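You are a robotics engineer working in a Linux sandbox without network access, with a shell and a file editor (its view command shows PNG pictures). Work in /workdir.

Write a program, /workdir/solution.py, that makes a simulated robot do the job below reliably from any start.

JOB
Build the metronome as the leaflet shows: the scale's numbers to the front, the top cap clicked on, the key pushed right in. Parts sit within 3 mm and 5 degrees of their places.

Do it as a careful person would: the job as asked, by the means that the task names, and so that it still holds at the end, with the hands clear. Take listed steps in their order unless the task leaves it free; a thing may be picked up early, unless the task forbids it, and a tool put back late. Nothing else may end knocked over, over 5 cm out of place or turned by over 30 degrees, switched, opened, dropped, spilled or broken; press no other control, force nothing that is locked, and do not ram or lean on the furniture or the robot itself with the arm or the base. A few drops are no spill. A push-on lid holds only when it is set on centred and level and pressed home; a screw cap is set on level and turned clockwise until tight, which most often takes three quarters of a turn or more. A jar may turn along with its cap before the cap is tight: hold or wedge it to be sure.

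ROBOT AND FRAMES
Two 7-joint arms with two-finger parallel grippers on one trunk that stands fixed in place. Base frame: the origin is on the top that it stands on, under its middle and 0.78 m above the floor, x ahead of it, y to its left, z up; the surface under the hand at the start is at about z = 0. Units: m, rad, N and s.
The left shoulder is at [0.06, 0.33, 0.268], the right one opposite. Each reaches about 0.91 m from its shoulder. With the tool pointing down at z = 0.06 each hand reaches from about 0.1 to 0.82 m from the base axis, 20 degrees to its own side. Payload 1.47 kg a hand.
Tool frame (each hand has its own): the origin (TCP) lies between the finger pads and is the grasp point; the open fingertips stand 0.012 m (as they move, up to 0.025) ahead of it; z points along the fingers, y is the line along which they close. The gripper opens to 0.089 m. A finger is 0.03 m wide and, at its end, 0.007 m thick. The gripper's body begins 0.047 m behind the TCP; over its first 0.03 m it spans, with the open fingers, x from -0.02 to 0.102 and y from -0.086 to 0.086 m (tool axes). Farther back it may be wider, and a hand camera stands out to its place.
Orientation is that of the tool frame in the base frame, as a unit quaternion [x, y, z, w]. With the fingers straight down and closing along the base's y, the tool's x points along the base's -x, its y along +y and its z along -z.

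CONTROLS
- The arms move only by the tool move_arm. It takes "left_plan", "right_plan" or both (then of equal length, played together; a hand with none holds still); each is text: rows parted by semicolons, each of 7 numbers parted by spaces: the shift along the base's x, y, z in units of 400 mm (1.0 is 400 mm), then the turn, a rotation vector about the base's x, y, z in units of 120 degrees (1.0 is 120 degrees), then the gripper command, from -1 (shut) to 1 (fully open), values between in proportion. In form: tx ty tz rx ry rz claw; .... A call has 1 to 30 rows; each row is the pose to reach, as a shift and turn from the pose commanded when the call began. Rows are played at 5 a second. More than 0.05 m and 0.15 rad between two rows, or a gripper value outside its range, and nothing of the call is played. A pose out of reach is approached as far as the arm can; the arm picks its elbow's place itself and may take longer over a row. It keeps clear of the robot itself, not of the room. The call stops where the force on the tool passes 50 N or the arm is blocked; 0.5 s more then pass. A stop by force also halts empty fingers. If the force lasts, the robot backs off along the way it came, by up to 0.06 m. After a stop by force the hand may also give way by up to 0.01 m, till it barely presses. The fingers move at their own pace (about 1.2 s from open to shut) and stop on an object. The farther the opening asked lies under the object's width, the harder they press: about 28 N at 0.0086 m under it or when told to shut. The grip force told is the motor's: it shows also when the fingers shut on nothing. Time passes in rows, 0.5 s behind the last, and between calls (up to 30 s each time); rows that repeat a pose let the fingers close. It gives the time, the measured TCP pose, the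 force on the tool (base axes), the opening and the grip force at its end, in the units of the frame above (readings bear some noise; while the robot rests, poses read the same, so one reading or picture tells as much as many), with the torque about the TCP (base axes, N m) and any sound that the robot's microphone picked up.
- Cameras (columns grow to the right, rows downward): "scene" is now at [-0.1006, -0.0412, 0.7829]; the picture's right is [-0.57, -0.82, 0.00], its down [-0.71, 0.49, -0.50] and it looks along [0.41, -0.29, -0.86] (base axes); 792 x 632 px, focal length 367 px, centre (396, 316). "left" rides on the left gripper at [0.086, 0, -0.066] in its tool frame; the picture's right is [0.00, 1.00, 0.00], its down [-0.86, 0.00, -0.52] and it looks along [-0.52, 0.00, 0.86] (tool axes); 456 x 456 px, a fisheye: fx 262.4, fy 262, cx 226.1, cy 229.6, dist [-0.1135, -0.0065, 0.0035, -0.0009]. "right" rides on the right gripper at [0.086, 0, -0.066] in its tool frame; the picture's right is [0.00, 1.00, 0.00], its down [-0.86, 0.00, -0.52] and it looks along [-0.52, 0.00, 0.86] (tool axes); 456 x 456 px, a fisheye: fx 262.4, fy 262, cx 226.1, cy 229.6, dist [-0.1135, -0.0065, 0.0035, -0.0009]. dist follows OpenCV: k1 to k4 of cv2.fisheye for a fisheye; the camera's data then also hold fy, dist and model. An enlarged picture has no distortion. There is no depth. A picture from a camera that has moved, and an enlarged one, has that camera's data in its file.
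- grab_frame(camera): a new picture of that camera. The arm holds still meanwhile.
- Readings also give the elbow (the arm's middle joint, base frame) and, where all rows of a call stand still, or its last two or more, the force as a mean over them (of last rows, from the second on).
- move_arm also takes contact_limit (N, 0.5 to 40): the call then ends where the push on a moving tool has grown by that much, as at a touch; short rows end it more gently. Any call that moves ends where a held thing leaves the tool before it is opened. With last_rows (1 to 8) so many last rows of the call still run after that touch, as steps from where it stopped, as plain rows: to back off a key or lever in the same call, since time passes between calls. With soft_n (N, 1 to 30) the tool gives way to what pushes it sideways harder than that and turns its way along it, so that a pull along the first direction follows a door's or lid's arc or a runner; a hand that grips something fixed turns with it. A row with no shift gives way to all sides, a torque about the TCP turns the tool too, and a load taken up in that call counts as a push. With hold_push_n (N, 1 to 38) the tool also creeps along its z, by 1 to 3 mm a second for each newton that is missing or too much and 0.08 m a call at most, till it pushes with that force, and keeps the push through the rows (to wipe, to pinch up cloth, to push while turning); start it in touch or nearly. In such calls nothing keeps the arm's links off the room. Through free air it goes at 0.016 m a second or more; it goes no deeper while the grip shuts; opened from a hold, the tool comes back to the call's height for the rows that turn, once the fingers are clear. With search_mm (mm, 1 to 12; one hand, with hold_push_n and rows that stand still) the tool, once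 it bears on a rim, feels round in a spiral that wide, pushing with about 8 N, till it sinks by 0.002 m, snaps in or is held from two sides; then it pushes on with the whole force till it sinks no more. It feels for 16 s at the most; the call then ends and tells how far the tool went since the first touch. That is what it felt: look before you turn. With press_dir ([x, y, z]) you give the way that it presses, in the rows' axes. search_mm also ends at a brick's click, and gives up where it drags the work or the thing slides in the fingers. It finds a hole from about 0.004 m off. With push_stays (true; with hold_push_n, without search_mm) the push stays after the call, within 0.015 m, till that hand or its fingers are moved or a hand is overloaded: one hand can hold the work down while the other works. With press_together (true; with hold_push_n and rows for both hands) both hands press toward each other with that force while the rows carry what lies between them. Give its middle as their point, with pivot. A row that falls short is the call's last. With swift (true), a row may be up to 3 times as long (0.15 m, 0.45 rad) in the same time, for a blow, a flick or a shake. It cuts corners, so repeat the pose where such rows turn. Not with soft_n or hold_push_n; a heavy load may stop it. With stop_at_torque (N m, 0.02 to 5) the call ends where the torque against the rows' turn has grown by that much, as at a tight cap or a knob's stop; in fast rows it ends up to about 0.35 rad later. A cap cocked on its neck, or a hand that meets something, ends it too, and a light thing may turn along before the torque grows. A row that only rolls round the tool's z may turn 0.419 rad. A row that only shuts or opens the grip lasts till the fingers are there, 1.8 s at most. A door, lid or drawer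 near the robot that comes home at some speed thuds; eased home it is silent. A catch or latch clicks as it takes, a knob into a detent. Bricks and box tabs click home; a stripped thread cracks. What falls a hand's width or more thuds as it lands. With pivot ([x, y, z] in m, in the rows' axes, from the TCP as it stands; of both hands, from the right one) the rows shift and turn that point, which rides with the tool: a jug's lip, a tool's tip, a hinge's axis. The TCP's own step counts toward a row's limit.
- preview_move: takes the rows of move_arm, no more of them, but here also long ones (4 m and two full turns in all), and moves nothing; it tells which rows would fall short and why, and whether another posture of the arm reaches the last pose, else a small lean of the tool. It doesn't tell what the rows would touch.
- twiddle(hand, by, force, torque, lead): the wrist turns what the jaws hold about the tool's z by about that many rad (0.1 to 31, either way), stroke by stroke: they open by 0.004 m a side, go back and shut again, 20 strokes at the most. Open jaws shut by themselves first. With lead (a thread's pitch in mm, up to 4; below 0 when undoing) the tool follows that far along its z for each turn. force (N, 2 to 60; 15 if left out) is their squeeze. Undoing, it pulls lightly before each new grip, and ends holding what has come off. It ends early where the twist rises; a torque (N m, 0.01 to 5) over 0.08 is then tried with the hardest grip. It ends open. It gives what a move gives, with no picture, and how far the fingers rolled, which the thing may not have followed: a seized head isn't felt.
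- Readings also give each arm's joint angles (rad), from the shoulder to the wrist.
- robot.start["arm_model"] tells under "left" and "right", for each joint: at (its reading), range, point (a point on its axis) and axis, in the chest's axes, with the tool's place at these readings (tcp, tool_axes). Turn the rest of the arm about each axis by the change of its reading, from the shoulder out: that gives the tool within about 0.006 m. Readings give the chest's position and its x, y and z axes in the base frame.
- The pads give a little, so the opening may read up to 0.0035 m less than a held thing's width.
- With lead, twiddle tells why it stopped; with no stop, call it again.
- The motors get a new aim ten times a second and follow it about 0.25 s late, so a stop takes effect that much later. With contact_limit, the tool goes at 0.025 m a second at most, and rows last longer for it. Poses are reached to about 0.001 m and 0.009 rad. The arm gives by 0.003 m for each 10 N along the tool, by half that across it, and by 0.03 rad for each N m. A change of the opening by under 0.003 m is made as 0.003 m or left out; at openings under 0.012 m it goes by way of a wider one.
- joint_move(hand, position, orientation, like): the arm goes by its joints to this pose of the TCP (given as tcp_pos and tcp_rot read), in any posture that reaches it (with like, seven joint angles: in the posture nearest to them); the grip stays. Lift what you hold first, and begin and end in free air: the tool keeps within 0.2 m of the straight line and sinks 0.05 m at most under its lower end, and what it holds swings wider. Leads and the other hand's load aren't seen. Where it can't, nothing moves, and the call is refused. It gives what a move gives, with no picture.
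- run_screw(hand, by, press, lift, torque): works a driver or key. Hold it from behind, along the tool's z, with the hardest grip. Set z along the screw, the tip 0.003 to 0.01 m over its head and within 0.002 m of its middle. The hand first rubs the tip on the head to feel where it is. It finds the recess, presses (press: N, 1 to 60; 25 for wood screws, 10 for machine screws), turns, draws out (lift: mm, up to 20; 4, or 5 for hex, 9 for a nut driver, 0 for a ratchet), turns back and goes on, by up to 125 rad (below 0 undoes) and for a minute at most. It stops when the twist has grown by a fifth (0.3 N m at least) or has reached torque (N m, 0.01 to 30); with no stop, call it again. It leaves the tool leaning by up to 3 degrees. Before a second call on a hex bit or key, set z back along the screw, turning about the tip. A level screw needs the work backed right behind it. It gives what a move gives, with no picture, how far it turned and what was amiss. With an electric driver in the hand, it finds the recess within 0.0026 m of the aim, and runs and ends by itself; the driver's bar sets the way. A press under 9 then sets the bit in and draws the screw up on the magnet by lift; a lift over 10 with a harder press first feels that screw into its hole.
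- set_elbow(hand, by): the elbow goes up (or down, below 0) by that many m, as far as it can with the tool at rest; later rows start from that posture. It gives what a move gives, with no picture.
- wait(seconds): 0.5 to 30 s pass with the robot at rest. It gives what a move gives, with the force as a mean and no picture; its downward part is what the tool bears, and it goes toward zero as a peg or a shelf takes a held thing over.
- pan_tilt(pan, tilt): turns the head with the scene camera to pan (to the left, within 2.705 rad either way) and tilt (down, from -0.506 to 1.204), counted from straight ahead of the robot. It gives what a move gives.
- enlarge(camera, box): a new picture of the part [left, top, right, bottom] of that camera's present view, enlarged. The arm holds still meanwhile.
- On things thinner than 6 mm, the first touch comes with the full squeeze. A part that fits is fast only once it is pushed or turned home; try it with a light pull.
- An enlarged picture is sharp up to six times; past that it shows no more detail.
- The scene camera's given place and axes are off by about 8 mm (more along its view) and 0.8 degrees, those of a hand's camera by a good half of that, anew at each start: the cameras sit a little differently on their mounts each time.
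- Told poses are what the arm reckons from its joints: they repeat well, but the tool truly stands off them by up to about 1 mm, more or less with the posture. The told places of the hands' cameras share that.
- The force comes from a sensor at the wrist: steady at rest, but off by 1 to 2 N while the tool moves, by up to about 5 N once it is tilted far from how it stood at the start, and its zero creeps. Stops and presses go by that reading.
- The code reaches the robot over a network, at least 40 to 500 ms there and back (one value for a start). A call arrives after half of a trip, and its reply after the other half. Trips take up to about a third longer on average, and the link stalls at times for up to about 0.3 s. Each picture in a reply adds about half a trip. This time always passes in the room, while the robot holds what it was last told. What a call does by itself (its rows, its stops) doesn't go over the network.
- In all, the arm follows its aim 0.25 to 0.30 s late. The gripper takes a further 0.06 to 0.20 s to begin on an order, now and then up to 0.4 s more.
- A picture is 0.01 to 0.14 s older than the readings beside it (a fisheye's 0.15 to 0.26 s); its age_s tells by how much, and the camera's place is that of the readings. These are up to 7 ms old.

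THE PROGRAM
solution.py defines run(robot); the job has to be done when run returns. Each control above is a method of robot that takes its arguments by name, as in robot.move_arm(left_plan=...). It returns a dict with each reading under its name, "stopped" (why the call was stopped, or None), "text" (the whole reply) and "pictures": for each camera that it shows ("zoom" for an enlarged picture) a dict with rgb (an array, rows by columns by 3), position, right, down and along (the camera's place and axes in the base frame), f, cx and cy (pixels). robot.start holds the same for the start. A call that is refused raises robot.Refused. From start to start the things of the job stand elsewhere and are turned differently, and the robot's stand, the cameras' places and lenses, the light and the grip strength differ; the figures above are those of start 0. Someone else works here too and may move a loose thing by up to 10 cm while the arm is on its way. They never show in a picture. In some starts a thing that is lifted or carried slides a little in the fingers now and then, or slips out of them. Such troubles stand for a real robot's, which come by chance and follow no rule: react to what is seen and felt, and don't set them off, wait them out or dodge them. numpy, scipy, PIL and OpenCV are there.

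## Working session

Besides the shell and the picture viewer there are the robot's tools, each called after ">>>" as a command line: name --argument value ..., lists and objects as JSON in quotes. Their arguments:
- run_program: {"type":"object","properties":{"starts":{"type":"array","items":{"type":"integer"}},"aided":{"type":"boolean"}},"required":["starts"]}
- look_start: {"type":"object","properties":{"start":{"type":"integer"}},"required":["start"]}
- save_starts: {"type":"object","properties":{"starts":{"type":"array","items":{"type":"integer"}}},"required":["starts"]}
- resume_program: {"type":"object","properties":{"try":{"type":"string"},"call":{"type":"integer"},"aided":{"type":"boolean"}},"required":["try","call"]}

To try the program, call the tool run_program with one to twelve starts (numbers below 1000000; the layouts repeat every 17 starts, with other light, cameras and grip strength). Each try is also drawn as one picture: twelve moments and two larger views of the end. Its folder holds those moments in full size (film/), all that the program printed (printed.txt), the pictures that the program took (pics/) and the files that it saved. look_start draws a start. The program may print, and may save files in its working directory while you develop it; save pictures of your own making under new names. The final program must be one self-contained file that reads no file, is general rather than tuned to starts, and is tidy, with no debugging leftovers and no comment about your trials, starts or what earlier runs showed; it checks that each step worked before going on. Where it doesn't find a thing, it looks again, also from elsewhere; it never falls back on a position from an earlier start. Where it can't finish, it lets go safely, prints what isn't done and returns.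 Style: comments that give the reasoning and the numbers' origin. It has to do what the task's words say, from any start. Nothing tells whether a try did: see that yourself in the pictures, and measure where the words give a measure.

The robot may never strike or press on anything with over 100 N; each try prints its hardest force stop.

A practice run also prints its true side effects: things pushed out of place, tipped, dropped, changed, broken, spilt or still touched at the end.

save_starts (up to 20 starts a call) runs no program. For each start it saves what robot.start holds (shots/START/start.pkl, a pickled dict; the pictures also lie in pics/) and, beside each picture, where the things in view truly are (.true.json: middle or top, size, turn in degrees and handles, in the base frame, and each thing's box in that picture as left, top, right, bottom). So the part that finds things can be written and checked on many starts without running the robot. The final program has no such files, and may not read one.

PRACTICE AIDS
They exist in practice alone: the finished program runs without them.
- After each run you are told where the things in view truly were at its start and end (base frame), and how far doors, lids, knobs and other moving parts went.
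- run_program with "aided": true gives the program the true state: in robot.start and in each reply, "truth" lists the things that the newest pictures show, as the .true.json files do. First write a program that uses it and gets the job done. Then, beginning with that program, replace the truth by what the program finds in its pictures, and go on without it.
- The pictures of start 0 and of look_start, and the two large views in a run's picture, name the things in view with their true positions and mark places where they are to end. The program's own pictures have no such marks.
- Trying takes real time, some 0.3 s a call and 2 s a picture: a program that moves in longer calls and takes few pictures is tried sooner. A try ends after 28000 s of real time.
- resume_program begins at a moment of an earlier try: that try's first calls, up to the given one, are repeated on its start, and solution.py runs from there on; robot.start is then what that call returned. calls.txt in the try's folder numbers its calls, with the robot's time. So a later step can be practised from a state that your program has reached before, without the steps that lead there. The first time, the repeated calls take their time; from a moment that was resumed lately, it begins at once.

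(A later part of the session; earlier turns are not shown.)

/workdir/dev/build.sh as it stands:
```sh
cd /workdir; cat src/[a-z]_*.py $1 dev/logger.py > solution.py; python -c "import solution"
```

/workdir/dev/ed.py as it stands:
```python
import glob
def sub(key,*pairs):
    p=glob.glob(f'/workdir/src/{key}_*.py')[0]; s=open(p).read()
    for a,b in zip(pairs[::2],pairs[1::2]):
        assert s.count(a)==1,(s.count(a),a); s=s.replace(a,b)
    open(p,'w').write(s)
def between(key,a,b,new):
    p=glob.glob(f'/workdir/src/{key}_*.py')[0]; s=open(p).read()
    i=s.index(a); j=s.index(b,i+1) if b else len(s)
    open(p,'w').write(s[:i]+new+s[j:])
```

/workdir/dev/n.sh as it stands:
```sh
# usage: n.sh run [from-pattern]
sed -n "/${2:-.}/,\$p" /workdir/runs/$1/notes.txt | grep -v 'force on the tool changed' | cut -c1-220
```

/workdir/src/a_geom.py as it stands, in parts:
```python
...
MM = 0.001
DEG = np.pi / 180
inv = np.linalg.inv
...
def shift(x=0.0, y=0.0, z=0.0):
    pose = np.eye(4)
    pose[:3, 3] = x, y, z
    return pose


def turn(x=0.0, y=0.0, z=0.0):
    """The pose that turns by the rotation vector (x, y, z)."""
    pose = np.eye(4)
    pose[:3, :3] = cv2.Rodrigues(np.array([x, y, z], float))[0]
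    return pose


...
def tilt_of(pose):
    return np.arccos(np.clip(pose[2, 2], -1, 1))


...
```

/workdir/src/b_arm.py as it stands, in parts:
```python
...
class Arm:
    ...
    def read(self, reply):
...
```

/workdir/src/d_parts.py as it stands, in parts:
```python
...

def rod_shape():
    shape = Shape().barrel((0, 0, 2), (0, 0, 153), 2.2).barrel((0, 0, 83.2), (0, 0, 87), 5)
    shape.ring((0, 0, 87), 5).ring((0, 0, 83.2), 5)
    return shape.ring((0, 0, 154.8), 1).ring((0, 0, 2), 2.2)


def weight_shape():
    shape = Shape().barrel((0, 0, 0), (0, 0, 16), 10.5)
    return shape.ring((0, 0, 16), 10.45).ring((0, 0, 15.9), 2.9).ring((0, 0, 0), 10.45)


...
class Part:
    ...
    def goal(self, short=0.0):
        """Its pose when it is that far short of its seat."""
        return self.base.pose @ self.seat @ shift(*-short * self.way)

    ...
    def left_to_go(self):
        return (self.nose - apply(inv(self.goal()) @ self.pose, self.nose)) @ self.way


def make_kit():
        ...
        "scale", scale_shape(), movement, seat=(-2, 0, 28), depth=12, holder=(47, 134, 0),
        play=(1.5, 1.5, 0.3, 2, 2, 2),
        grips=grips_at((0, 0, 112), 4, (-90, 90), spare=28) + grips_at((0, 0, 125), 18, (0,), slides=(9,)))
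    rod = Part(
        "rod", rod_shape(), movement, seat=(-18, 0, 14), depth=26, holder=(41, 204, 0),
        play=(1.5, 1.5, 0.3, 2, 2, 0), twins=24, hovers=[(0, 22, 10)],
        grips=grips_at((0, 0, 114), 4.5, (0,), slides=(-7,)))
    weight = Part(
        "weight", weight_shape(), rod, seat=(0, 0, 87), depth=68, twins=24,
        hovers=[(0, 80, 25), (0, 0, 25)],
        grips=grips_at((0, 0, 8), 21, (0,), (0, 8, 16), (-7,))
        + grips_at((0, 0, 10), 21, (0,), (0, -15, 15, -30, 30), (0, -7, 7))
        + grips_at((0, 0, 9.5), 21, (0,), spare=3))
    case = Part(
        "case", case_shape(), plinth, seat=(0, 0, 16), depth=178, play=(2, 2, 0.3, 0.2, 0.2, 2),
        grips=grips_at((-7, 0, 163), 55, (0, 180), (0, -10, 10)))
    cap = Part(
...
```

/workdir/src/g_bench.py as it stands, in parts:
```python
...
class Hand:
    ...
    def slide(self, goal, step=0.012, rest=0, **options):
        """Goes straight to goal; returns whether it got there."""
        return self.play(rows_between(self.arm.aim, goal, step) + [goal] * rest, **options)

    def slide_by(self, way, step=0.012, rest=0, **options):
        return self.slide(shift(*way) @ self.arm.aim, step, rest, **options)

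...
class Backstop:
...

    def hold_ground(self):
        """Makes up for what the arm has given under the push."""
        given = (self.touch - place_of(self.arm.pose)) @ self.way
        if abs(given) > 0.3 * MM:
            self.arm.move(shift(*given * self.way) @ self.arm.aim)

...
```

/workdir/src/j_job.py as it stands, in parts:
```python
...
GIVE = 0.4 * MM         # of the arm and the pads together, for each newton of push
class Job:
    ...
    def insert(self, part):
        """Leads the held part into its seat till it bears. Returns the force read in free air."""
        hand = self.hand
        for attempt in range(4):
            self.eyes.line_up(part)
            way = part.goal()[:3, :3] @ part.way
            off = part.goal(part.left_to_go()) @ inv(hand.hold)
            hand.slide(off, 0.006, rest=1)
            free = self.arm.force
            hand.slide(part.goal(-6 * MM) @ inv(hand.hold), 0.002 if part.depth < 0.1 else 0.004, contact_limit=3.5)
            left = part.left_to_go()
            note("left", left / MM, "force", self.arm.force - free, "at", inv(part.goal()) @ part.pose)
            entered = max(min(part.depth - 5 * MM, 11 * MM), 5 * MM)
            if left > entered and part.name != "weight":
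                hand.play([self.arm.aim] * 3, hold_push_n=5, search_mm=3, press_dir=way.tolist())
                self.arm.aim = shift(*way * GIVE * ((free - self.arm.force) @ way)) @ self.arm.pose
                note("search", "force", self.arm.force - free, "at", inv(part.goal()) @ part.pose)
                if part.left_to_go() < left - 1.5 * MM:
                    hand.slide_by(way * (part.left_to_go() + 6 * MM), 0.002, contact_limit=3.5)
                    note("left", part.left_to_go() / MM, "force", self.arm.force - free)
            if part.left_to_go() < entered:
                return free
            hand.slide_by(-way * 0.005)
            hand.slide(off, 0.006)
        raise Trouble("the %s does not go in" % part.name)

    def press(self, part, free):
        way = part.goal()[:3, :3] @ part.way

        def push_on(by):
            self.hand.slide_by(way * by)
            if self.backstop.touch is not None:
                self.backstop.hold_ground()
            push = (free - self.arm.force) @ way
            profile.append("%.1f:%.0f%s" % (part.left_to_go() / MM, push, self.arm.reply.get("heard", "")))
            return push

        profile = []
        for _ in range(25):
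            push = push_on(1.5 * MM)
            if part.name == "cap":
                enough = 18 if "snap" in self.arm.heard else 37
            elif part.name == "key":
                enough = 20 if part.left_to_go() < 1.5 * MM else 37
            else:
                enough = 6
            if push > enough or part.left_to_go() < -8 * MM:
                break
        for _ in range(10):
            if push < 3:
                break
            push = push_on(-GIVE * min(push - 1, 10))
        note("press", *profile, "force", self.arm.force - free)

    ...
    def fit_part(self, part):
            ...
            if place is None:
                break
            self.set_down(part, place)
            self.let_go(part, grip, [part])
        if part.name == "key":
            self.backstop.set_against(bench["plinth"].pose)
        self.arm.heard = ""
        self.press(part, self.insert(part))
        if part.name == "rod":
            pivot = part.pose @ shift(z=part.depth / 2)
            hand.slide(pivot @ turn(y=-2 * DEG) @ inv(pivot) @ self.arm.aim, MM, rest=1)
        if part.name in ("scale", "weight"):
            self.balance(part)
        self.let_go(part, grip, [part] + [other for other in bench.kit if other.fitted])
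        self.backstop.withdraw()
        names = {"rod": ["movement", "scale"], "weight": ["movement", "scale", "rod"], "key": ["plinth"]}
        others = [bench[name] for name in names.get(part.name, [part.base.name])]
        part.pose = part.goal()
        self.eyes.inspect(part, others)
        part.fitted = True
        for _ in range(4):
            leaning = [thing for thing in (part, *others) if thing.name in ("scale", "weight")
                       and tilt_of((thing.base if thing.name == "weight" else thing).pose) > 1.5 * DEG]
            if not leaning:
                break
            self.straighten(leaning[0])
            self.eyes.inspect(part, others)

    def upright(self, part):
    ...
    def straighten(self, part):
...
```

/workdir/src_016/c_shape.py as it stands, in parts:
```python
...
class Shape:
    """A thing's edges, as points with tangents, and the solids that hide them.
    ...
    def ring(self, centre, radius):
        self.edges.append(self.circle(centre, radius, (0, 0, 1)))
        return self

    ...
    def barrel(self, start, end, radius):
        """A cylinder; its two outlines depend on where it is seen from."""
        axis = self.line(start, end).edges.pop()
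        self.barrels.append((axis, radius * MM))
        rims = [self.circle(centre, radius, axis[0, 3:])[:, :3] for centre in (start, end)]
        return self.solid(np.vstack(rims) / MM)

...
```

View /tmp/m.png

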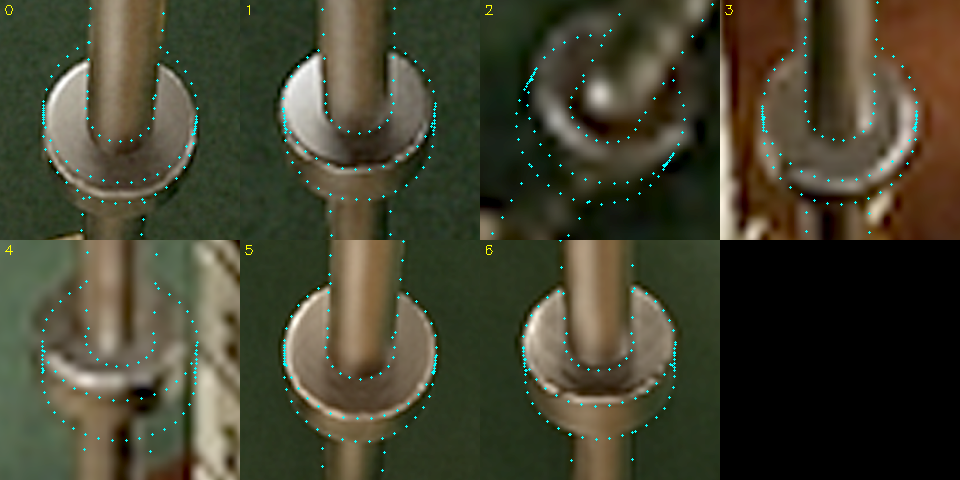

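```bash
cd /workdir && python - <<'E'
import sys; sys.path.insert(0,'dev')
from ed import *
between('d','def rod_shape','def weight_shape','''def rod_shape():
    shape = Shape(1.0).barrel((0, 0, 0), (0, 0, 85), 2.2).barrel((0, 0, 89), (0, 0, 153), 2.2)
    shape.barrel((0, 0, 85), (0, 0, 89), 5).ring((0, 0, 85.1), 5).ring((0, 0, 89), 5)
    return shape.ring((0, 0, 155), 1).ring((0, 0, 2), 2.2)


''')
sub('d','seat=(0, 0, 87), depth=68','seat=(0, 0, 89), depth=66')
sub('g','''    def hold_ground(self):
        """Makes up for what the arm has given under the push."""
''','''    def hold_ground(self, reply):
        """Makes up for what the arm has given under the push."""
        self.arm.read(reply)
''')
sub('j','hold_ground()','hold_ground(self.arm.reply)',
'''        way = part.goal()[:3, :3] @ part.way

        def push_on(by):
            self.hand.slide_by(way * by)''','''        way = part.goal()[:3, :3] @ part.way

        def push_on(by):
            load = self.arm.force - free
            # Loads from the side are given way to, but for some pressure downward.
            aside = load + (0, 0, 0.3 * load @ way)
            self.hand.slide_by(way * by + 0.3 * GIVE * (aside - way * (aside @ way)))''',
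'enough = 20 if part.left_to_go() < 1.5 * MM else 37','sliding = push if part.left_to_go() > 1.5 * MM else sliding\n                enough = min(sliding + 7, 37)',
'        profile = []\n','        profile, sliding = [], 6\n',
'''        if part.name == "rod":
            pivot = part.pose @ shift(z=part.depth / 2)
            hand.slide(pivot @ turn(y=-2 * DEG) @ inv(pivot) @ self.arm.aim, MM, rest=1)
        if part.name in ("scale", "weight"):''','''        if part.name in ("scale", "rod", "weight"):''',
'''thing.name in ("scale", "weight")
                       and tilt_of((thing.base if thing.name == "weight" else thing).pose) > 1.5 * DEG]''','''thing.name in ("scale", "rod")
                       and tilt_of(thing.pose) > 0.8 * DEG]''',
'''            self.straighten(leaning[0])
''','''            self.straighten(leaning[0])
            part.pose = part.goal() if part.name == "weight" else part.pose
''','for _ in range(4):\n            leaning','for _ in range(2):\n            leaning')
E
sh dev/build.sh
```

```text
(no output)
```

>>> run_program --starts '[2,7,9,16]' --aided true

```text
start 2: the program ran to its end; ended at 223 s after 107 calls; force stops 0; side effects: bins drawer10 is still touched; picture: runs/019_start2/film.png
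truly, at the start (base frame, m): clockwork movement middle [0.22, -0.066, 0.028], turned 63.0 degrees; tempo scale middle [0.309, -0.225, 0.083], turned -90.0 degrees; pendulum rod middle [0.302, -0.153, 0.086], turned -90.0 degrees; sliding weight middle [0.225, -0.255, 0.016], turned 172.0 degrees; pyramid case middle [0.208, -0.508, 0.1], turned -150.0 degrees; winding key middle [0.211, -0.651, 0.022], turned -90.0 degrees; top cap middle [0.326, -0.65, 0.022], turned -69.0 degrees; mug middle [0.588, -0.169, 0.588], turned -95.0 degrees; silver bangle middle [0.28, -0.87, 0.006], turned 0.0 degrees; bench lamp middle [0.501, -0.04, 0.228], turned -90.0 degrees; ultrasonic cleaner start button middle [0.407, -0.77, 0.048], slid to -0.0 (shut 0.0, open 0.003); desk calculator middle [0.588, -0.333, 0.549], turned 8.0 degrees; running medal middle [0.36, -0.88, 0.003], turned 0.0 degrees
truly, at the end (base frame, m): clockwork movement middle [0.252, -0.363, 0.044], turned -91.0 degrees; tempo scale middle [0.25, -0.363, 0.127], turned -91.0 degrees; pendulum rod middle [0.236, -0.363, 0.116], turned -106.0 degrees; sliding weight middle [0.225, -0.255, 0.016], turned 172.0 degrees; pyramid case middle [0.208, -0.508, 0.1], turned -150.0 degrees; winding key middle [0.211, -0.651, 0.022], turned -90.0 degrees; top cap middle [0.326, -0.65, 0.022], turned -69.0 degrees; leaflet middle [0.45, -0.36, 0.154], turned -90.0 degrees; metronome plinth middle [0.254, -0.363, 0.023], turned -90.0 degrees; project board middle [0.259, -0.36, 0.019], turned -90.0 degrees; desk calculator middle [0.588, -0.333, 0.549], turned 8.0 degrees
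truly, parts that move: ultrasonic cleaner start button slides from 0 (shut) to 3 (open) mm: -0 at the start, -0 to -0 on the way, -0 at the end; ultrasonic cleaner lid turns from 0 (shut) to 100 (open) degrees: -0 at the start, -0 to -0 on the way, -0 at the end; bench lamp switch slides from 0 (shut) to 2 (open) mm: -0 at the start, -0 to -0 on the way, -0 at the end
Traceback (most recent call last):
  File "solution.py", line 1403, in run
    try: _run(r)
         ~~~~^^^
  File "solution.py", line 1381, in run
    Job(robot).build()
    ~~~~~~~~~~~~~~~~^^
  File "solution.py", line 1365, in build
    self.fit_part(part)
    ~~~~~~~~~~~~~^^^^^^
  File "solution.py", line 1326, in fit_part
    self.straighten(leaning[0])
    ~~~~~~~~~~~~~~~^^^^^^^^^^^^
  File "solution.py", line 1346, in straighten
    _, grip, pose = max(self.bench.takes(part, part.pose, self.bench.grips_for(part, self.upright(part))),
                    ~~~^^^^^^^^^^^^^^^^^^^^^^^^^^^^^^^^^^^^^^^^^^^^^^^^^^^^^^^^^^^^^^^^^^^^^^^^^^^^^^^^^^^
ValueError: max() iterable argument is empty

start 7: the program ran to its end; ended at 378 s after 158 calls; force stops 0; side effects: none; picture: runs/019_start7/film.png
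truly, at the start (base frame, m): clockwork movement middle [0.22, -0.185, 0.028], turned -82.0 degrees; tempo scale middle [0.309, -0.175, 0.083], turned -90.0 degrees; pendulum rod middle [0.302, -0.103, 0.086], turned -90.0 degrees; sliding weight middle [0.312, -0.214, 0.016], turned -173.0 degrees; pyramid case middle [0.216, -0.479, 0.1], turned 80.0 degrees; winding key middle [0.211, -0.601, 0.022], turned -90.0 degrees; top cap middle [0.296, -0.595, 0.022], turned -90.0 degrees; cell phone middle [0.589, 0.025, 0.545], turned -80.0 degrees; mug middle [0.588, -0.119, 0.588], turned -95.0 degrees; battery tester middle [0.587, 0.049, 0.563], turned 2.0 degrees; rechargeable battery middle [0.562, 0.127, 0.547], turned -75.0 degrees; desk calculator seven button middle [0.546, -0.265, 0.561], slid to -0.0 (shut 0.0, open 0.003); desk calculator eight button middle [0.572, -0.26, 0.561], slid to -0.0 (shut 0.0, open 0.003); desk calculator four button middle [0.551, -0.29, 0.561], slid to -0.0 (shut 0.0, open 0.003); desk calculator nine button middle [0.597, -0.255, 0.561], slid to -0.0 (shut 0.0, open 0.003); desk calculator middle [0.588, -0.275, 0.549], turned 11.0 degrees
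truly, at the end (base frame, m): clockwork movement middle [0.257, -0.31, 0.044], turned -90.0 degrees; tempo scale middle [0.255, -0.311, 0.127], turned -90.0 degrees; pendulum rod middle [0.238, -0.309, 0.116], turned -105.0 degrees; sliding weight middle [0.312, -0.214, 0.016], turned -173.0 degrees; pyramid case middle [0.216, -0.479, 0.1], turned 80.0 degrees; winding key middle [0.212, -0.601, 0.022], turned -90.0 degrees; top cap middle [0.296, -0.595, 0.022], turned -90.0 degrees; leaflet middle [0.45, -0.31, 0.154], turned -90.0 degrees; metronome plinth middle [0.259, -0.31, 0.023], turned -90.0 degrees; project board middle [0.259, -0.31, 0.019], turned -90.0 degrees; bench lamp middle [0.501, 0.01, 0.228], turned -90.0 degrees; desk calculator seven button middle [0.546, -0.265, 0.561], slid to -0.0 (shut 0.0, open 0.003); desk calculator four button middle [0.551, -0.29, 0.561], slid to -0.0 (shut 0.0, open 0.003); desk calculator eight button middle [0.572, -0.26, 0.561], slid to -0.0 (shut 0.0, open 0.003); mug middle [0.588, -0.119, 0.588], turned -95.0 degrees; battery tester contact spring middle [0.568, 0.02, 0.574], slid to -0.0 (shut 0.0, open 0.002)
truly, parts that move: desk calculator seven button slides from 0 (shut) to 3 (open) mm: -0 at the start, -0 to -0 on the way, -0 at the end; desk calculator eight button slides from 0 (shut) to 3 (open) mm: -0 at the start, -0 to -0 on the way, -0 at the end; desk calculator four button slides from 0 (shut) to 3 (open) mm: -0 at the start, -0 to -0 on the way, -0 at the end; desk calculator nine button slides from 0 (shut) to 3 (open) mm: -0 at the start, -0 to -0 on the way, -0 at the end; ultrasonic cleaner start button slides from 0 (shut) to 3 (open) mm: -0 at the start, -0 to -0 on the way, -0 at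 the end; ultrasonic cleaner lid turns from 0 (shut) to 100 (open) degrees: -0 at the start, -0 to -0 on the way, -0 at the end; desk calculator one button slides from 0 (shut) to 3 (open) mm: -0 at the start, -0 to -0 on the way, -0 at the end; desk calculator clear button slides from 0 (shut) to 3 (open) mm: -0 at the start, -0 to -0 on the way, -0 at the end
the fingers met something over the weight
the fingers met something over the weight
the fingers met something over the weight

start 9: the program ran to its end; ended at 166 s after 83 calls; force stops 0; side effects: none; picture: runs/019_start9/film.png
truly, at the start (base frame, m): clockwork movement middle [0.256, -0.204, 0.028], turned -174.0 degrees; tempo scale middle [0.309, -0.175, 0.083], turned -90.0 degrees; pendulum rod middle [0.302, -0.103, 0.086], turned -90.0 degrees; sliding weight middle [0.197, -0.015, 0.016], turned 99.0 degrees; pyramid case middle [0.272, -0.485, 0.1], turned -96.0 degrees; winding key middle [0.212, -0.601, 0.022], turned -90.0 degrees; top cap middle [0.297, -0.595, 0.022], turned -90.0 degrees; mug middle [0.588, -0.119, 0.588], turned -95.0 degrees; desk calculator seven button middle [0.559, -0.268, 0.561], slid to -0.0 (shut 0.0, open 0.003); rechargeable battery middle [0.565, 0.257, 0.547], turned -87.0 degrees; desk calculator eight button middle [0.585, -0.265, 0.561], slid to -0.0 (shut 0.0, open 0.003); desk calculator four button middle [0.562, -0.294, 0.561], slid to -0.0 (shut 0.0, open 0.003); bench lamp middle [0.501, 0.01, 0.228], turned -90.0 degrees; desk calculator middle [0.6, -0.282, 0.549], turned 5.0 degrees; silver bangle middle [0.28, -0.82, 0.006], turned 0.0 degrees
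truly, at the end (base frame, m): clockwork movement middle [0.257, -0.311, 0.044], turned -90.0 degrees; tempo scale middle [0.31, -0.175, 0.083], turned -90.0 degrees; pendulum rod middle [0.302, -0.103, 0.086], turned -90.0 degrees; sliding weight middle [0.197, -0.015, 0.016], turned 99.0 degrees; pyramid case middle [0.272, -0.485, 0.1], turned -96.0 degrees; winding key middle [0.212, -0.601, 0.022], turned -90.0 degrees; top cap middle [0.297, -0.595, 0.022], turned -90.0 degrees; ultrasonic cleaner start button middle [0.407, -0.72, 0.048], slid to -0.0 (shut 0.0, open 0.003); rechargeable battery middle [0.565, 0.257, 0.547], turned -87.0 degrees; ultrasonic cleaner lid middle [0.497, -0.66, 0.124], turned to -0.0 degrees (shut 0.0, open 100.0); silver bangle middle [0.28, -0.82, 0.006], turned 0.0 degrees; ultrasonic cleaner middle [0.478, -0.66, 0.06], turned -90.0 degrees; running medal middle [0.36, -0.83, 0.003], turned 0.0 degrees; metronome plinth middle [0.259, -0.31, 0.023], turned -90.0 degrees
truly, parts that move: desk calculator seven button slides from 0 (shut) to 3 (open) mm: -0 at the start, -0 to -0 on the way, -0 at the end; desk calculator eight button slides from 0 (shut) to 3 (open) mm: -0 at the start, -0 to -0 on the way, -0 at the end; desk calculator four button slides from 0 (shut) to 3 (open) mm: -0 at the start, -0 to -0 on the way, -0 at the end; ultrasonic cleaner start button slides from 0 (shut) to 3 (open) mm: -0 at the start, -0 to -0 on the way, -0 at the end; ultrasonic cleaner lid turns from 0 (shut) to 100 (open) degrees: -0 at the start, -0 to -0 on the way, -0 at the end; bench lamp switch slides from 0 (shut) to 2 (open) mm: -0 at the start, -0 to -0 on the way, -0 at the end
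the scale slipped out of the fingers
Traceback (most recent call last):
  File "solution.py", line 1365, in build
    self.fit_part(part)
    ~~~~~~~~~~~~~^^^^^^
  File "solution.py", line 1303, in fit_part
    self.lift(part)
    ~~~~~~~~~^^^^^^
  File "solution.py", line 1225, in lift
    self.hand.slide_by(part.pose[:3, 2] * (0.012 if part.holder is None else 0.042), 0.006, rest=2)
    ~~~~~~~~~~~~~~~~~~^^^^^^^^^^^^^^^^^^^^^^^^^^^^^^^^^^^^^^^^^^^^^^^^^^^^^^^^^^^^^^^^^^^^^^^^^^^^^
  File "solution.py", line 988, in slide_by
    return self.slide(shift(*way) @ self.arm.aim, step, rest, **options)
           ~~~~~~~~~~^^^^^^^^^^^^^^^^^^^^^^^^^^^^^^^^^^^^^^^^^^^^^^^^^^^
  File "solution.py", line 985, in slide
    return self.play(rows_between(self.arm.aim, goal, step) + [goal] * rest, **options)
           ~~~~~~~~~^^^^^^^^^^^^^^^^^^^^^^^^^^^^^^^^^^^^^^^^^^^^^^^^^^^^^^^^^^^^^^^^^^^
  File "solution.py", line 976, in play
    raise Trouble("the %s slipped out of the fingers" % name)
<run_path>.Trouble: the scale slipped out of the fingers

During handling of the above exception, another exception occurred:

Traceback (most recent call last):
  File "solution.py", line 1403, in run
    try: _run(r)
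         ~~~~^^^
  File "solution.py", line 1381, in run
    Job(robot).build()
    ~~~~~~~~~~~~~~~~^^
  File "solution.py", line 1375, in build
    self.eyes.find([part])
    ~~~~~~~~~~~~~~^^^^^^^^
  File "solution.py", line 1136, in find
    raise Trouble("the %s is not to be seen" % part.name)
<run_path>.Trouble: the scale is not to be seen

start 16: the program ran to its end; ended at 369 s after 157 calls; force stops 0; side effects: bins drawer10 is still touched; picture: runs/019_start16/film.png
truly, at the start (base frame, m): clockwork movement middle [0.259, -0.253, 0.028], turned -87.0 degrees; tempo scale middle [0.309, -0.225, 0.083], turned -90.0 degrees; pendulum rod middle [0.302, -0.153, 0.086], turned -90.0 degrees; sliding weight middle [0.278, -0.072, 0.016], turned 61.0 degrees; pyramid case middle [0.232, -0.541, 0.1], turned 174.0 degrees; winding key middle [0.211, -0.651, 0.022], turned -90.0 degrees; top cap middle [0.296, -0.645, 0.022], turned -90.0 degrees; cell phone middle [0.593, -0.034, 0.545], turned -85.0 degrees; mug middle [0.588, -0.169, 0.588], turned -95.0 degrees; silver bangle middle [0.28, -0.87, 0.006], turned 0.0 degrees; desk calculator seven button middle [0.555, -0.319, 0.561], slid to -0.0 (shut 0.0, open 0.003); bench lamp middle [0.501, -0.04, 0.228], turned -90.0 degrees; ultrasonic cleaner start button middle [0.407, -0.77, 0.048], slid to -0.0 (shut 0.0, open 0.003); desk calculator eight button middle [0.581, -0.318, 0.561], slid to -0.0 (shut 0.0, open 0.003); desk calculator four button middle [0.555, -0.345, 0.561], slid to -0.0 (shut 0.0, open 0.003); running medal middle [0.36, -0.88, 0.003], turned 0.0 degrees
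truly, at the end (base frame, m): clockwork movement middle [0.253, -0.36, 0.044], turned -89.0 degrees; tempo scale middle [0.251, -0.361, 0.127], turned -89.0 degrees; pendulum rod middle [0.237, -0.362, 0.115], turned -111.0 degrees; sliding weight middle [0.237, -0.362, 0.135], turned 24.0 degrees; pyramid case middle [0.232, -0.541, 0.1], turned 174.0 degrees; winding key middle [0.211, -0.651, 0.022], turned -90.0 degrees; top cap middle [0.296, -0.645, 0.022], turned -90.0 degrees; leaflet middle [0.45, -0.36, 0.154], turned -90.0 degrees; metronome plinth middle [0.255, -0.36, 0.023], turned -90.0 degrees; project board middle [0.259, -0.36, 0.019], turned -90.0 degrees; desk calculator four button middle [0.555, -0.345, 0.561], slid to -0.0 (shut 0.0, open 0.003); desk calculator one button middle [0.556, -0.371, 0.561], slid to -0.0 (shut 0.0, open 0.003); rechargeable battery middle [0.548, -0.472, 0.547], turned -114.0 degrees; desk calculator seven button middle [0.555, -0.319, 0.561], slid to -0.0 (shut 0.0, open 0.003); desk calculator clear button middle [0.557, -0.397, 0.561], slid to -0.0 (shut 0.0, open 0.003); desk calculator five button middle [0.581, -0.344, 0.561], slid to -0.0 (shut 0.0, open 0.003)
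truly, parts that move: desk calculator seven button slides from 0 (shut) to 3 (open) mm: -0 at the start, -0 to -0 on the way, -0 at the end; ultrasonic cleaner start button slides from 0 (shut) to 3 (open) mm: -0 at the start, -0 to -0 on the way, -0 at the end; desk calculator eight button slides from 0 (shut) to 3 (open) mm: -0 at the start, -0 to -0 on the way, -0 at the end; desk calculator four button slides from 0 (shut) to 3 (open) mm: -0 at the start, -0 to -0 on the way, -0 at the end; ultrasonic cleaner lid turns from 0 (shut) to 100 (open) degrees: -0 at the start, -0 to -0 on the way, -0 at the end; desk calculator one button slides from 0 (shut) to 3 (open) mm: -0 at the start, -0 to -0 on the way, -0 at the end; desk calculator clear button slides from 0 (shut) to 3 (open) mm: -0 at the start, -0 to -0 on the way, -0 at the end; desk calculator zero button slides from 0 (shut) to 3 (open) mm: -0 at the start, -0 to -0 on the way, -0 at the end
Traceback (most recent call last):
  File "solution.py", line 1403, in run
    try: _run(r)
         ~~~~^^^
  File "solution.py", line 1381, in run
    Job(robot).build()
    ~~~~~~~~~~~~~~~~^^
  File "solution.py", line 1365, in build
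    self.fit_part(part)
    ~~~~~~~~~~~~~^^^^^^
  File "solution.py", line 1326, in fit_part
    self.straighten(leaning[0])
    ~~~~~~~~~~~~~~~^^^^^^^^^^^^
  File "solution.py", line 1346, in straighten
    _, grip, pose = max(self.bench.takes(part, part.pose, self.bench.grips_for(part, self.upright(part))),
                    ~~~^^^^^^^^^^^^^^^^^^^^^^^^^^^^^^^^^^^^^^^^^^^^^^^^^^^^^^^^^^^^^^^^^^^^^^^^^^^^^^^^^^^
ValueError: max() iterable argument is empty
```

```bash
cd /workdir; for s in 2 7 9 16; do echo START $s; sh dev/n.sh 019_start$s | grep -E '==|TROUBLE|left |check (rod|scale)|balance|straighten|press.*(snap|:1[0-9] .*:1[0-9])' | cut -c1-150; done
```

```text
START 2
25 == movement 0 False
39 left 12.66 force [-0.3 -0.3 0.9] at [-0.7 -0.3 12.7 -0.1 0.1 0.2]
41 left -0.60 force [0.6 -0.5 2.3]
51 == scale 0 False
65 left 11.22 force [-0.2 0.0 0.9] at [-1.4 -0.6 11.2 0.1 0.2 0.0]
67 left -1.09 force [-0.5 0.3 0.4]
71 balance [-0.2 0.0 -0.9 -0.1 0.1 0.0] [-0.2 0.3 0.5]
80 check scale [-9.3 -2.7 44.6 0.3 0.1 -1.4] 0.60
80 == rod 0 False
93 left -0.41 force [0.1 -0.4 1.5] at [0.2 -1.2 -0.4 -0.2 0.0 -0.2]
98 balance [0.6 -0.9 0.7 -0.2 0.0 -0.2] [0.0 -0.4 -0.1]
107 check scale [-9.2 -3.2 44.8 0.1 0.0 -1.6] 0.61
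107 check rod [-25.6 -2.9 30.5 -0.0 1.8 -0.9] 0.50
START 7
20 == movement 3 False
34 left -0.49 force [0.3 0.0 1.0] at [0.2 -0.2 -0.5 -0.1 0.0 -0.0]
44 == scale 0 False
57 left 0.02 force [-0.1 -0.1 1.0] at [0.4 0.1 0.0 -0.1 -0.1 -0.3]
61 balance [0.3 -0.4 -0.2 -0.1 -0.1 -0.3] [-0.4 0.0 0.4]
70 check scale [-4.3 -0.5 43.9 -0.3 -0.0 0.5] 0.64
70 == rod 0 False
83 left -0.33 force [0.7 -0.6 0.3] at [0.2 0.5 -0.3 -0.1 0.2 -0.0]
88 balance [-0.2 0.0 -0.4 0.0 0.2 -0.2] [0.2 -0.2 0.3]
97 check scale [-4.3 -0.8 43.8 -0.1 0.0 0.0] 0.71
97 check rod [-20.0 -1.1 29.8 -0.8 -0.9 -0.1] 0.61
97 straighten rod 0
101 balance [0.3 -0.4 -0.0 -0.2 0.1 0.1] [-0.2 -0.3 0.1]
110 check scale [-4.6 -0.8 43.8 -0.1 0.0 -0.1] 0.71
110 check rod [-20.0 -0.8 29.8 -0.8 -1.3 -0.2] 0.62
110 straighten rod 0
114 balance [0.5 -0.5 -0.0 -0.2 -0.3 0.1] [-0.3 -0.1 0.5]
123 check scale [-4.4 -0.7 43.8 -0.1 0.0 -0.0] 0.73
123 check rod [-20.1 -1.1 29.8 -1.6 -0.7 -0.3] 0.56
123 == weight 18 [-10.0 100.0 0.0 0.0 -0.0 0.0]
127 TROUBLE the fingers met something over the weight
134 == weight 18 [-10.0 100.0 0.0 0.0 -0.0 0.0]
139 TROUBLE the fingers met something over the weight
146 == weight 18 [-10.0 100.0 0.0 0.0 -0.0 0.0]
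151 TROUBLE the fingers met something over the weight
START 9
20 == movement 47 [-40.0 140.0 0.0 -0.0 0.0 60.0]
35 == movement 0 False
48 left -0.20 force [0.3 -0.1 -0.1] at [-0.0 -0.0 -0.1 -0.0 0.2 0.3]
58 == scale 0 False
66 stop stopped in row 9 (right hand): the held thing left the tool; the commanded pose is now the measured one
66 TROUBLE the scale slipped out of the fingers
START 16
20 == movement 28 False
33 left 11.43 force [0.0 0.0 0.0] at [-0.1 0.5 11.4 0.1 -0.1 -0.1]
35 left 0.19 force [3.2 1.2 -0.3]
46 == scale 0 False
59 left 11.53 force [-0.2 0.1 0.5] at [0.0 -0.3 11.5 -0.2 0.0 0.3]
61 left -0.44 force [-0.3 0.2 0.5]
65 balance [0.5 0.0 -0.5 0.2 -0.4 -0.2] [0.0 -0.1 0.5]
74 check scale [-8.6 -0.0 44.3 -0.1 -0.0 0.6] 0.68
74 == rod 0 False
87 left -0.23 force [0.2 0.2 0.9] at [0.0 -0.0 -0.2 0.1 0.1 -0.1]
91 balance [-0.1 0.1 -0.1 0.1 0.1 -0.1] [-0.5 0.1 0.5]
100 check scale [-8.4 -0.4 44.3 0.0 0.1 0.5] 0.70
100 check rod [-23.8 -0.4 30.3 -0.3 -1.1 0.8] 0.62
100 straighten rod 0
104 balance [0.0 -0.1 -0.2 -0.0 0.0 -0.1] [-0.1 0.4 0.2]
113 check scale [-8.7 -0.5 44.4 -0.0 0.1 0.5] 0.71
113 check rod [-24.4 -1.2 30.3 0.8 -0.6 0.8] 0.56
113 straighten rod 0
117 balance [-0.2 -0.1 -0.0 -0.0 0.0 -0.0] [0.2 0.2 0.2]
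126 check scale [-8.6 -0.3 44.4 -0.0 0.0 0.4] 0.70
126 check rod [-25.0 -0.8 30.3 1.3 1.0 0.8] 0.49
126 == weight 1 False
143 left -1.25 force [-0.5 0.7 0.9] at [0.7 -0.4 -1.2 0.1 -0.1 0.2]
148 balance [0.1 0.3 -1.2 0.2 0.1 -0.1] [0.3 0.2 -0.1]
157 check scale [-8.6 -0.5 44.4 -0.0 -0.0 0.5] 0.66
157 check rod [-24.3 -1.0 30.3 0.6 1.5 0.6] 0.48
```

```bash
cd /workdir && ls src dev && wc -l src/*.py && cat src/a_geom.py src/b_arm.py src/c_shape.py
```

```text
dev:
base.py
build.sh
calls.py
e1.py
e2.py
e3.py
e4.py
e5.py
e6.py
e7.py
ed.py
lab.py
logger.py
m0.npy
mock.py
mont.py
n.sh
off.py
plan.py
show.py
tr.py

src:
a_geom.py
b_arm.py
c_shape.py
d_parts.py
e_vision.py
f_camera.py
g_bench.py
h_eyes.py
j_job.py
   98 src/a_geom.py
   97 src/b_arm.py
  103 src/c_shape.py
  218 src/d_parts.py
  237 src/e_vision.py
   54 src/f_camera.py
  235 src/g_bench.py
  148 src/h_eyes.py
  191 src/j_job.py
 1381 total
"""Builds the metronome in the leaflet's order with the right arm.

Every part is described by its edges. The hand camera is first calibrated on
the plinth; after that a part is found by fitting its edges to pictures, is
looked at again in the fingers, and is steered onto its seat by what one and
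the same picture shows of both. It is lowered under a force limit, and its
place is measured once more after the hand has let go.

Poses are 4 x 4 matrices in the base frame; units are m, rad and N.
"""
from functools import lru_cache

import cv2
import numpy as np
from scipy.optimize import least_squares
from scipy.spatial import ConvexHull
from scipy.spatial.transform import Rotation

MM = 0.001
DEG = np.pi / 180
inv = np.linalg.inv
norm = np.linalg.norm


class Trouble(Exception):
    """A step did not go as it should; it may be tried again."""


# ------------------------------------------------------------------ geometry

def shift(x=0.0, y=0.0, z=0.0):
    pose = np.eye(4)
    pose[:3, 3] = x, y, z
    return pose


def turn(x=0.0, y=0.0, z=0.0):
    """The pose that turns by the rotation vector (x, y, z)."""
    pose = np.eye(4)
    pose[:3, :3] = cv2.Rodrigues(np.array([x, y, z], float))[0]
    return pose


def nudge(six):
    """The pose for three shifts and three turns."""
    pose = turn(*six[3:])
    pose[:3, 3] = six[:3]
    return pose


def place_of(pose):
    return pose[:3, 3].copy()


def turn_of(pose):
    return Rotation.from_matrix(pose[:3, :3]).as_rotvec()


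def moved_to(pose, place):
    pose = pose.copy()
    pose[:3, 3] = place
    return pose


def at_height(pose, z):
    return moved_to(pose, (pose[0, 3], pose[1, 3], z))


def apply(pose, points):
    return np.asarray(points) @ pose[:3, :3].T + pose[:3, 3]


def unit(vectors):
    return vectors / np.maximum(norm(vectors, axis=-1, keepdims=True), 1e-12)


def wrap(angle, period=2 * np.pi, middle=0.0):
    """The angle, changed by whole periods to lie nearest to middle."""
    return (angle - middle + period / 2) % period - period / 2 + middle


def yaw_of(pose):
    """Heading of the x axis, read off the y axis, which a lean leaves level."""
    side = np.sign(pose[2, 2])
    return np.arctan2(-side * pose[0, 1], side * pose[1, 1])


def tilt_of(pose):
    return np.arccos(np.clip(pose[2, 2], -1, 1))


def hand_pose(place, yaw, lean=0.0):
    """Fingers down, with the camera on the side that yaw points to.

    A lean above zero tips the fingers toward the camera's side, so that the
    camera looks more steeply down.
    """
    return shift(*place) @ turn(z=yaw) @ turn(x=np.pi) @ turn(y=lean)


# ----------------------------------------------------------------------- arm

FULL_OPENING = 0.089
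ROW_SHIFT, ROW_TURN = 0.4, 120 * DEG        # the units of a row


def finger_reach(opening):
    """How far the fingertips stand ahead of the TCP at this opening.

    The fingers swing on 55 mm links, which stand straight at an opening of
    18 mm: that gives the stated 12 mm when open and 25 mm at the most.
    """
    return np.sqrt(0.055 ** 2 - (opening / 2 - 0.009) ** 2) - 0.030


def rows_between(start, goal, step=0.035, swing=0.0):
    """Evenly spaced poses up to goal. swing tells about how far the yaw changes."""
    swing = wrap(yaw_of(goal) - yaw_of(start), middle=swing)
    tip = turn_of(inv(turn(z=swing) @ start) @ goal)
    way = place_of(goal) - place_of(start)
    # A row may turn by 0.15 rad at the most.
    count = int(np.ceil(max(norm(way) / step, (abs(swing) + norm(tip)) / 0.14, 1)))
    return [moved_to(turn(z=swing * share) @ start @ turn(*tip * share),
                     place_of(start) + way * share)
            for share in np.arange(1, count + 1) / count]


class Arm:
    """One arm: turns absolute poses into rows and keeps the last readings."""

    def __init__(self, robot, side):
        self.robot, self.side = robot, side
        self.model = robot.start["arm_model"][side]
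        self.heard = ""
        self.read(robot.start)
        self.aim = self.pose
        self.asked = FULL_OPENING

    def read(self, reply):
        self.reply = reply
        self.heard += reply.get("heard") or ""
        self.pose = shift(*reply[self.side + "_tcp_pos"])
        self.pose[:3, :3] = Rotation.from_quat(reply[self.side + "_tcp_rot"]).as_matrix()
        self.force = np.array(reply[self.side + "_force"])
        self.opening = reply[self.side + "_opening"]
        self.joints = np.array(reply[self.side + "_joint angles"])

    def wound_yaw(self):
        """The hand's yaw, counted on past a half turn as the wrist is wound.

        With the last joint at zero the camera faces away from the shoulder.
        """
        outward = place_of(self.pose) - self.model["point"][0]
        middle = np.arctan2(outward[1], outward[0]) + self.model["axis"][6][2] * self.joints[6]
        return wrap(yaw_of(self.aim), middle=middle)

    def play(self, poses, **options):
        """Plays the poses as rows. Returns why they stopped, or None."""
        poses = list(poses)
        while poses:
            rows, last = [], None
            while poses and len(rows) < 30:
                spin = turn_of(poses[0] @ inv(self.aim))
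                if norm(spin) > 2.9:        # a rotation vector flips at a half turn
                    break
                last = poses.pop(0)
                step = place_of(last) - place_of(self.aim)
                row = [*step / ROW_SHIFT, *spin / ROW_TURN, 2 * self.asked / FULL_OPENING - 1]
                rows.append(" ".join("%.6f" % number for number in row))
            self.read(self.robot.move_arm(**{self.side + "_plan": "; ".join(rows)}, **options))
            # Twice the stated accuracy and twice the arm's give under the present force.
            slack = 2 * MM + 0.6 * MM * norm(self.force)
            short = ("out of reach" in self.reply["text"]
                     or norm(place_of(last) - place_of(self.pose)) > slack)
            if "lies on the row's line" in (self.reply["stopped"] or ""):
                way = unit(place_of(last) - place_of(self.aim))
                self.aim = shift(*way * (way @ (place_of(self.pose) - place_of(last)))) @ last
                return self.reply["stopped"]
            if self.reply["stopped"] or short:
                self.aim = self.pose
                return self.reply["stopped"] or "fell short"
            self.aim = last
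        return None

    def move(self, goal, step=0.035, rest=0, **options):
        """Goes straight to goal and stays there for rest rows."""
        return self.play(rows_between(self.aim, goal, step) + [goal] * rest, **options)

    def set_opening(self, opening):
        """Sets the opening that the next rows ask for."""
        self.asked = min(opening, FULL_OPENING)

    def grip(self, opening):
        self.set_opening(opening)
        return self.play([self.aim] * 3)


# -------------------------------------------------------------------- shapes

def rectangle(xs, ys, z):
    return [(xs[0], ys[0], z), (xs[1], ys[0], z), (xs[1], ys[1], z), (xs[0], ys[1], z)]


class Shape:
    """A thing's edges, as points with tangents, and the solids that hide them.

    It is built in mm and kept in m.
    """

    def __init__(self, spacing=2.0):
        self.spacing = spacing
        self.edges, self.barrels, self.solids, self.bounds = [], [], [], []
        self.corners = np.zeros((0, 3))

    def line(self, start, end):
        start, end = np.array(start, float), np.array(end, float)
        # A long edge errs as a whole, so it must not outweigh the short ones by much.
        count = int(np.clip(norm(end - start) / self.spacing, 8, 22))
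        points = np.linspace(start, end, count + 2)[1:-1]
        self.edges.append(np.c_[points * MM, np.tile(unit(end - start), (len(points), 1))])
        return self

    def loop(self, corners):
        for index, corner in enumerate(corners):
            self.line(corners[index - 1], corner)
        return self

    def circle(self, centre, radius, axis):
        first = unit(np.cross(axis, np.roll(axis, 1)))
        angles = np.linspace(0, 2 * np.pi, max(int(7 * radius / self.spacing), 20), endpoint=False)
        spokes = np.outer(np.cos(angles), first) + np.outer(np.sin(angles), np.cross(axis, first))
        return np.c_[(centre + radius * spokes) * MM, np.cross(axis, spokes)]

    def ring(self, centre, radius):
        self.edges.append(self.circle(centre, radius, (0, 0, 1)))
        return self

    def solid(self, corners):
        corners = np.array(corners) * MM
        self.corners = np.vstack([self.corners, corners])
        self.bounds.append((corners.min(axis=0), corners.max(axis=0)))
        self.solids.append(np.unique(ConvexHull(corners).equations.round(7), axis=0))
        return self

    def frustum(self, foot, top, with_foot=False):
        for low, high in zip(foot, top):
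            self.line(low, high)
        if with_foot:
            self.loop(foot)
        return self.loop(top).solid(foot + top)

    def block(self, xs, ys, zs, with_foot=False):
        return self.frustum(rectangle(xs, ys, zs[0]), rectangle(xs, ys, zs[1]), with_foot)

    def screen(self, xs, ys, zs):
        """A block that only hides."""
        return self.solid(rectangle(xs, ys, zs[0]) + rectangle(xs, ys, zs[1]))

    def barrel(self, start, end, radius):
        """A cylinder; its two outlines depend on where it is seen from."""
        axis = self.line(start, end).edges.pop()
        self.barrels.append((axis, radius * MM))
        rims = [self.circle(centre, radius, axis[0, 3:])[:, :3] for centre in (start, end)]
        return self.solid(np.vstack(rims) / MM)

    def hides(self, points, eye):
        """Which points a solid hides from the eye (both in the shape's frame)."""
        hidden = np.zeros(len(points), bool)
        for planes in self.solids:
            # The solid is shrunk a little, so that it does not hide its own edges.
            outside = points @ planes[:, :3].T + planes[:, 3] + 0.15 * MM
            rate = (eye - points) @ planes[:, :3].T + 1e-12
            crossing = -outside / rate
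            enter = np.where(rate < 0, crossing, 0).max(axis=1)
            leave = np.where(rate > 0, crossing, 1).min(axis=1)
            hidden |= np.maximum(enter, 0) < np.minimum(leave, 1)
        return hidden

    def outline(self, eye):
        """The edge points that the eye sees, each with its tangent."""
        edges = list(self.edges)
        for axis, radius in self.barrels:
            aside = np.c_[radius * unit(np.cross(axis[:, 3:], eye - axis[:, :3])), 0 * axis[:, 3:]]
            edges += [axis + aside, axis - aside]
        edges = np.vstack(edges)
        return edges[~self.hides(edges[:, :3], eye)]

    def points(self):
        edges = self.edges + [axis for axis, _ in self.barrels]
        return np.vstack([self.corners] + [edge[:, :3] for edge in edges])

    def gap(self, points, enough):
        """How far the nearest of the points is from the shape, up to enough."""
        for planes, (low, high) in zip(self.solids, self.bounds):
            near = points[((points > low - enough) & (points < high + enough)).all(axis=1)]
            if len(near):
                enough = min(enough, (planes[:, :3] @ near.T + planes[:, 3:]).max(axis=0).min())
        return enough
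```

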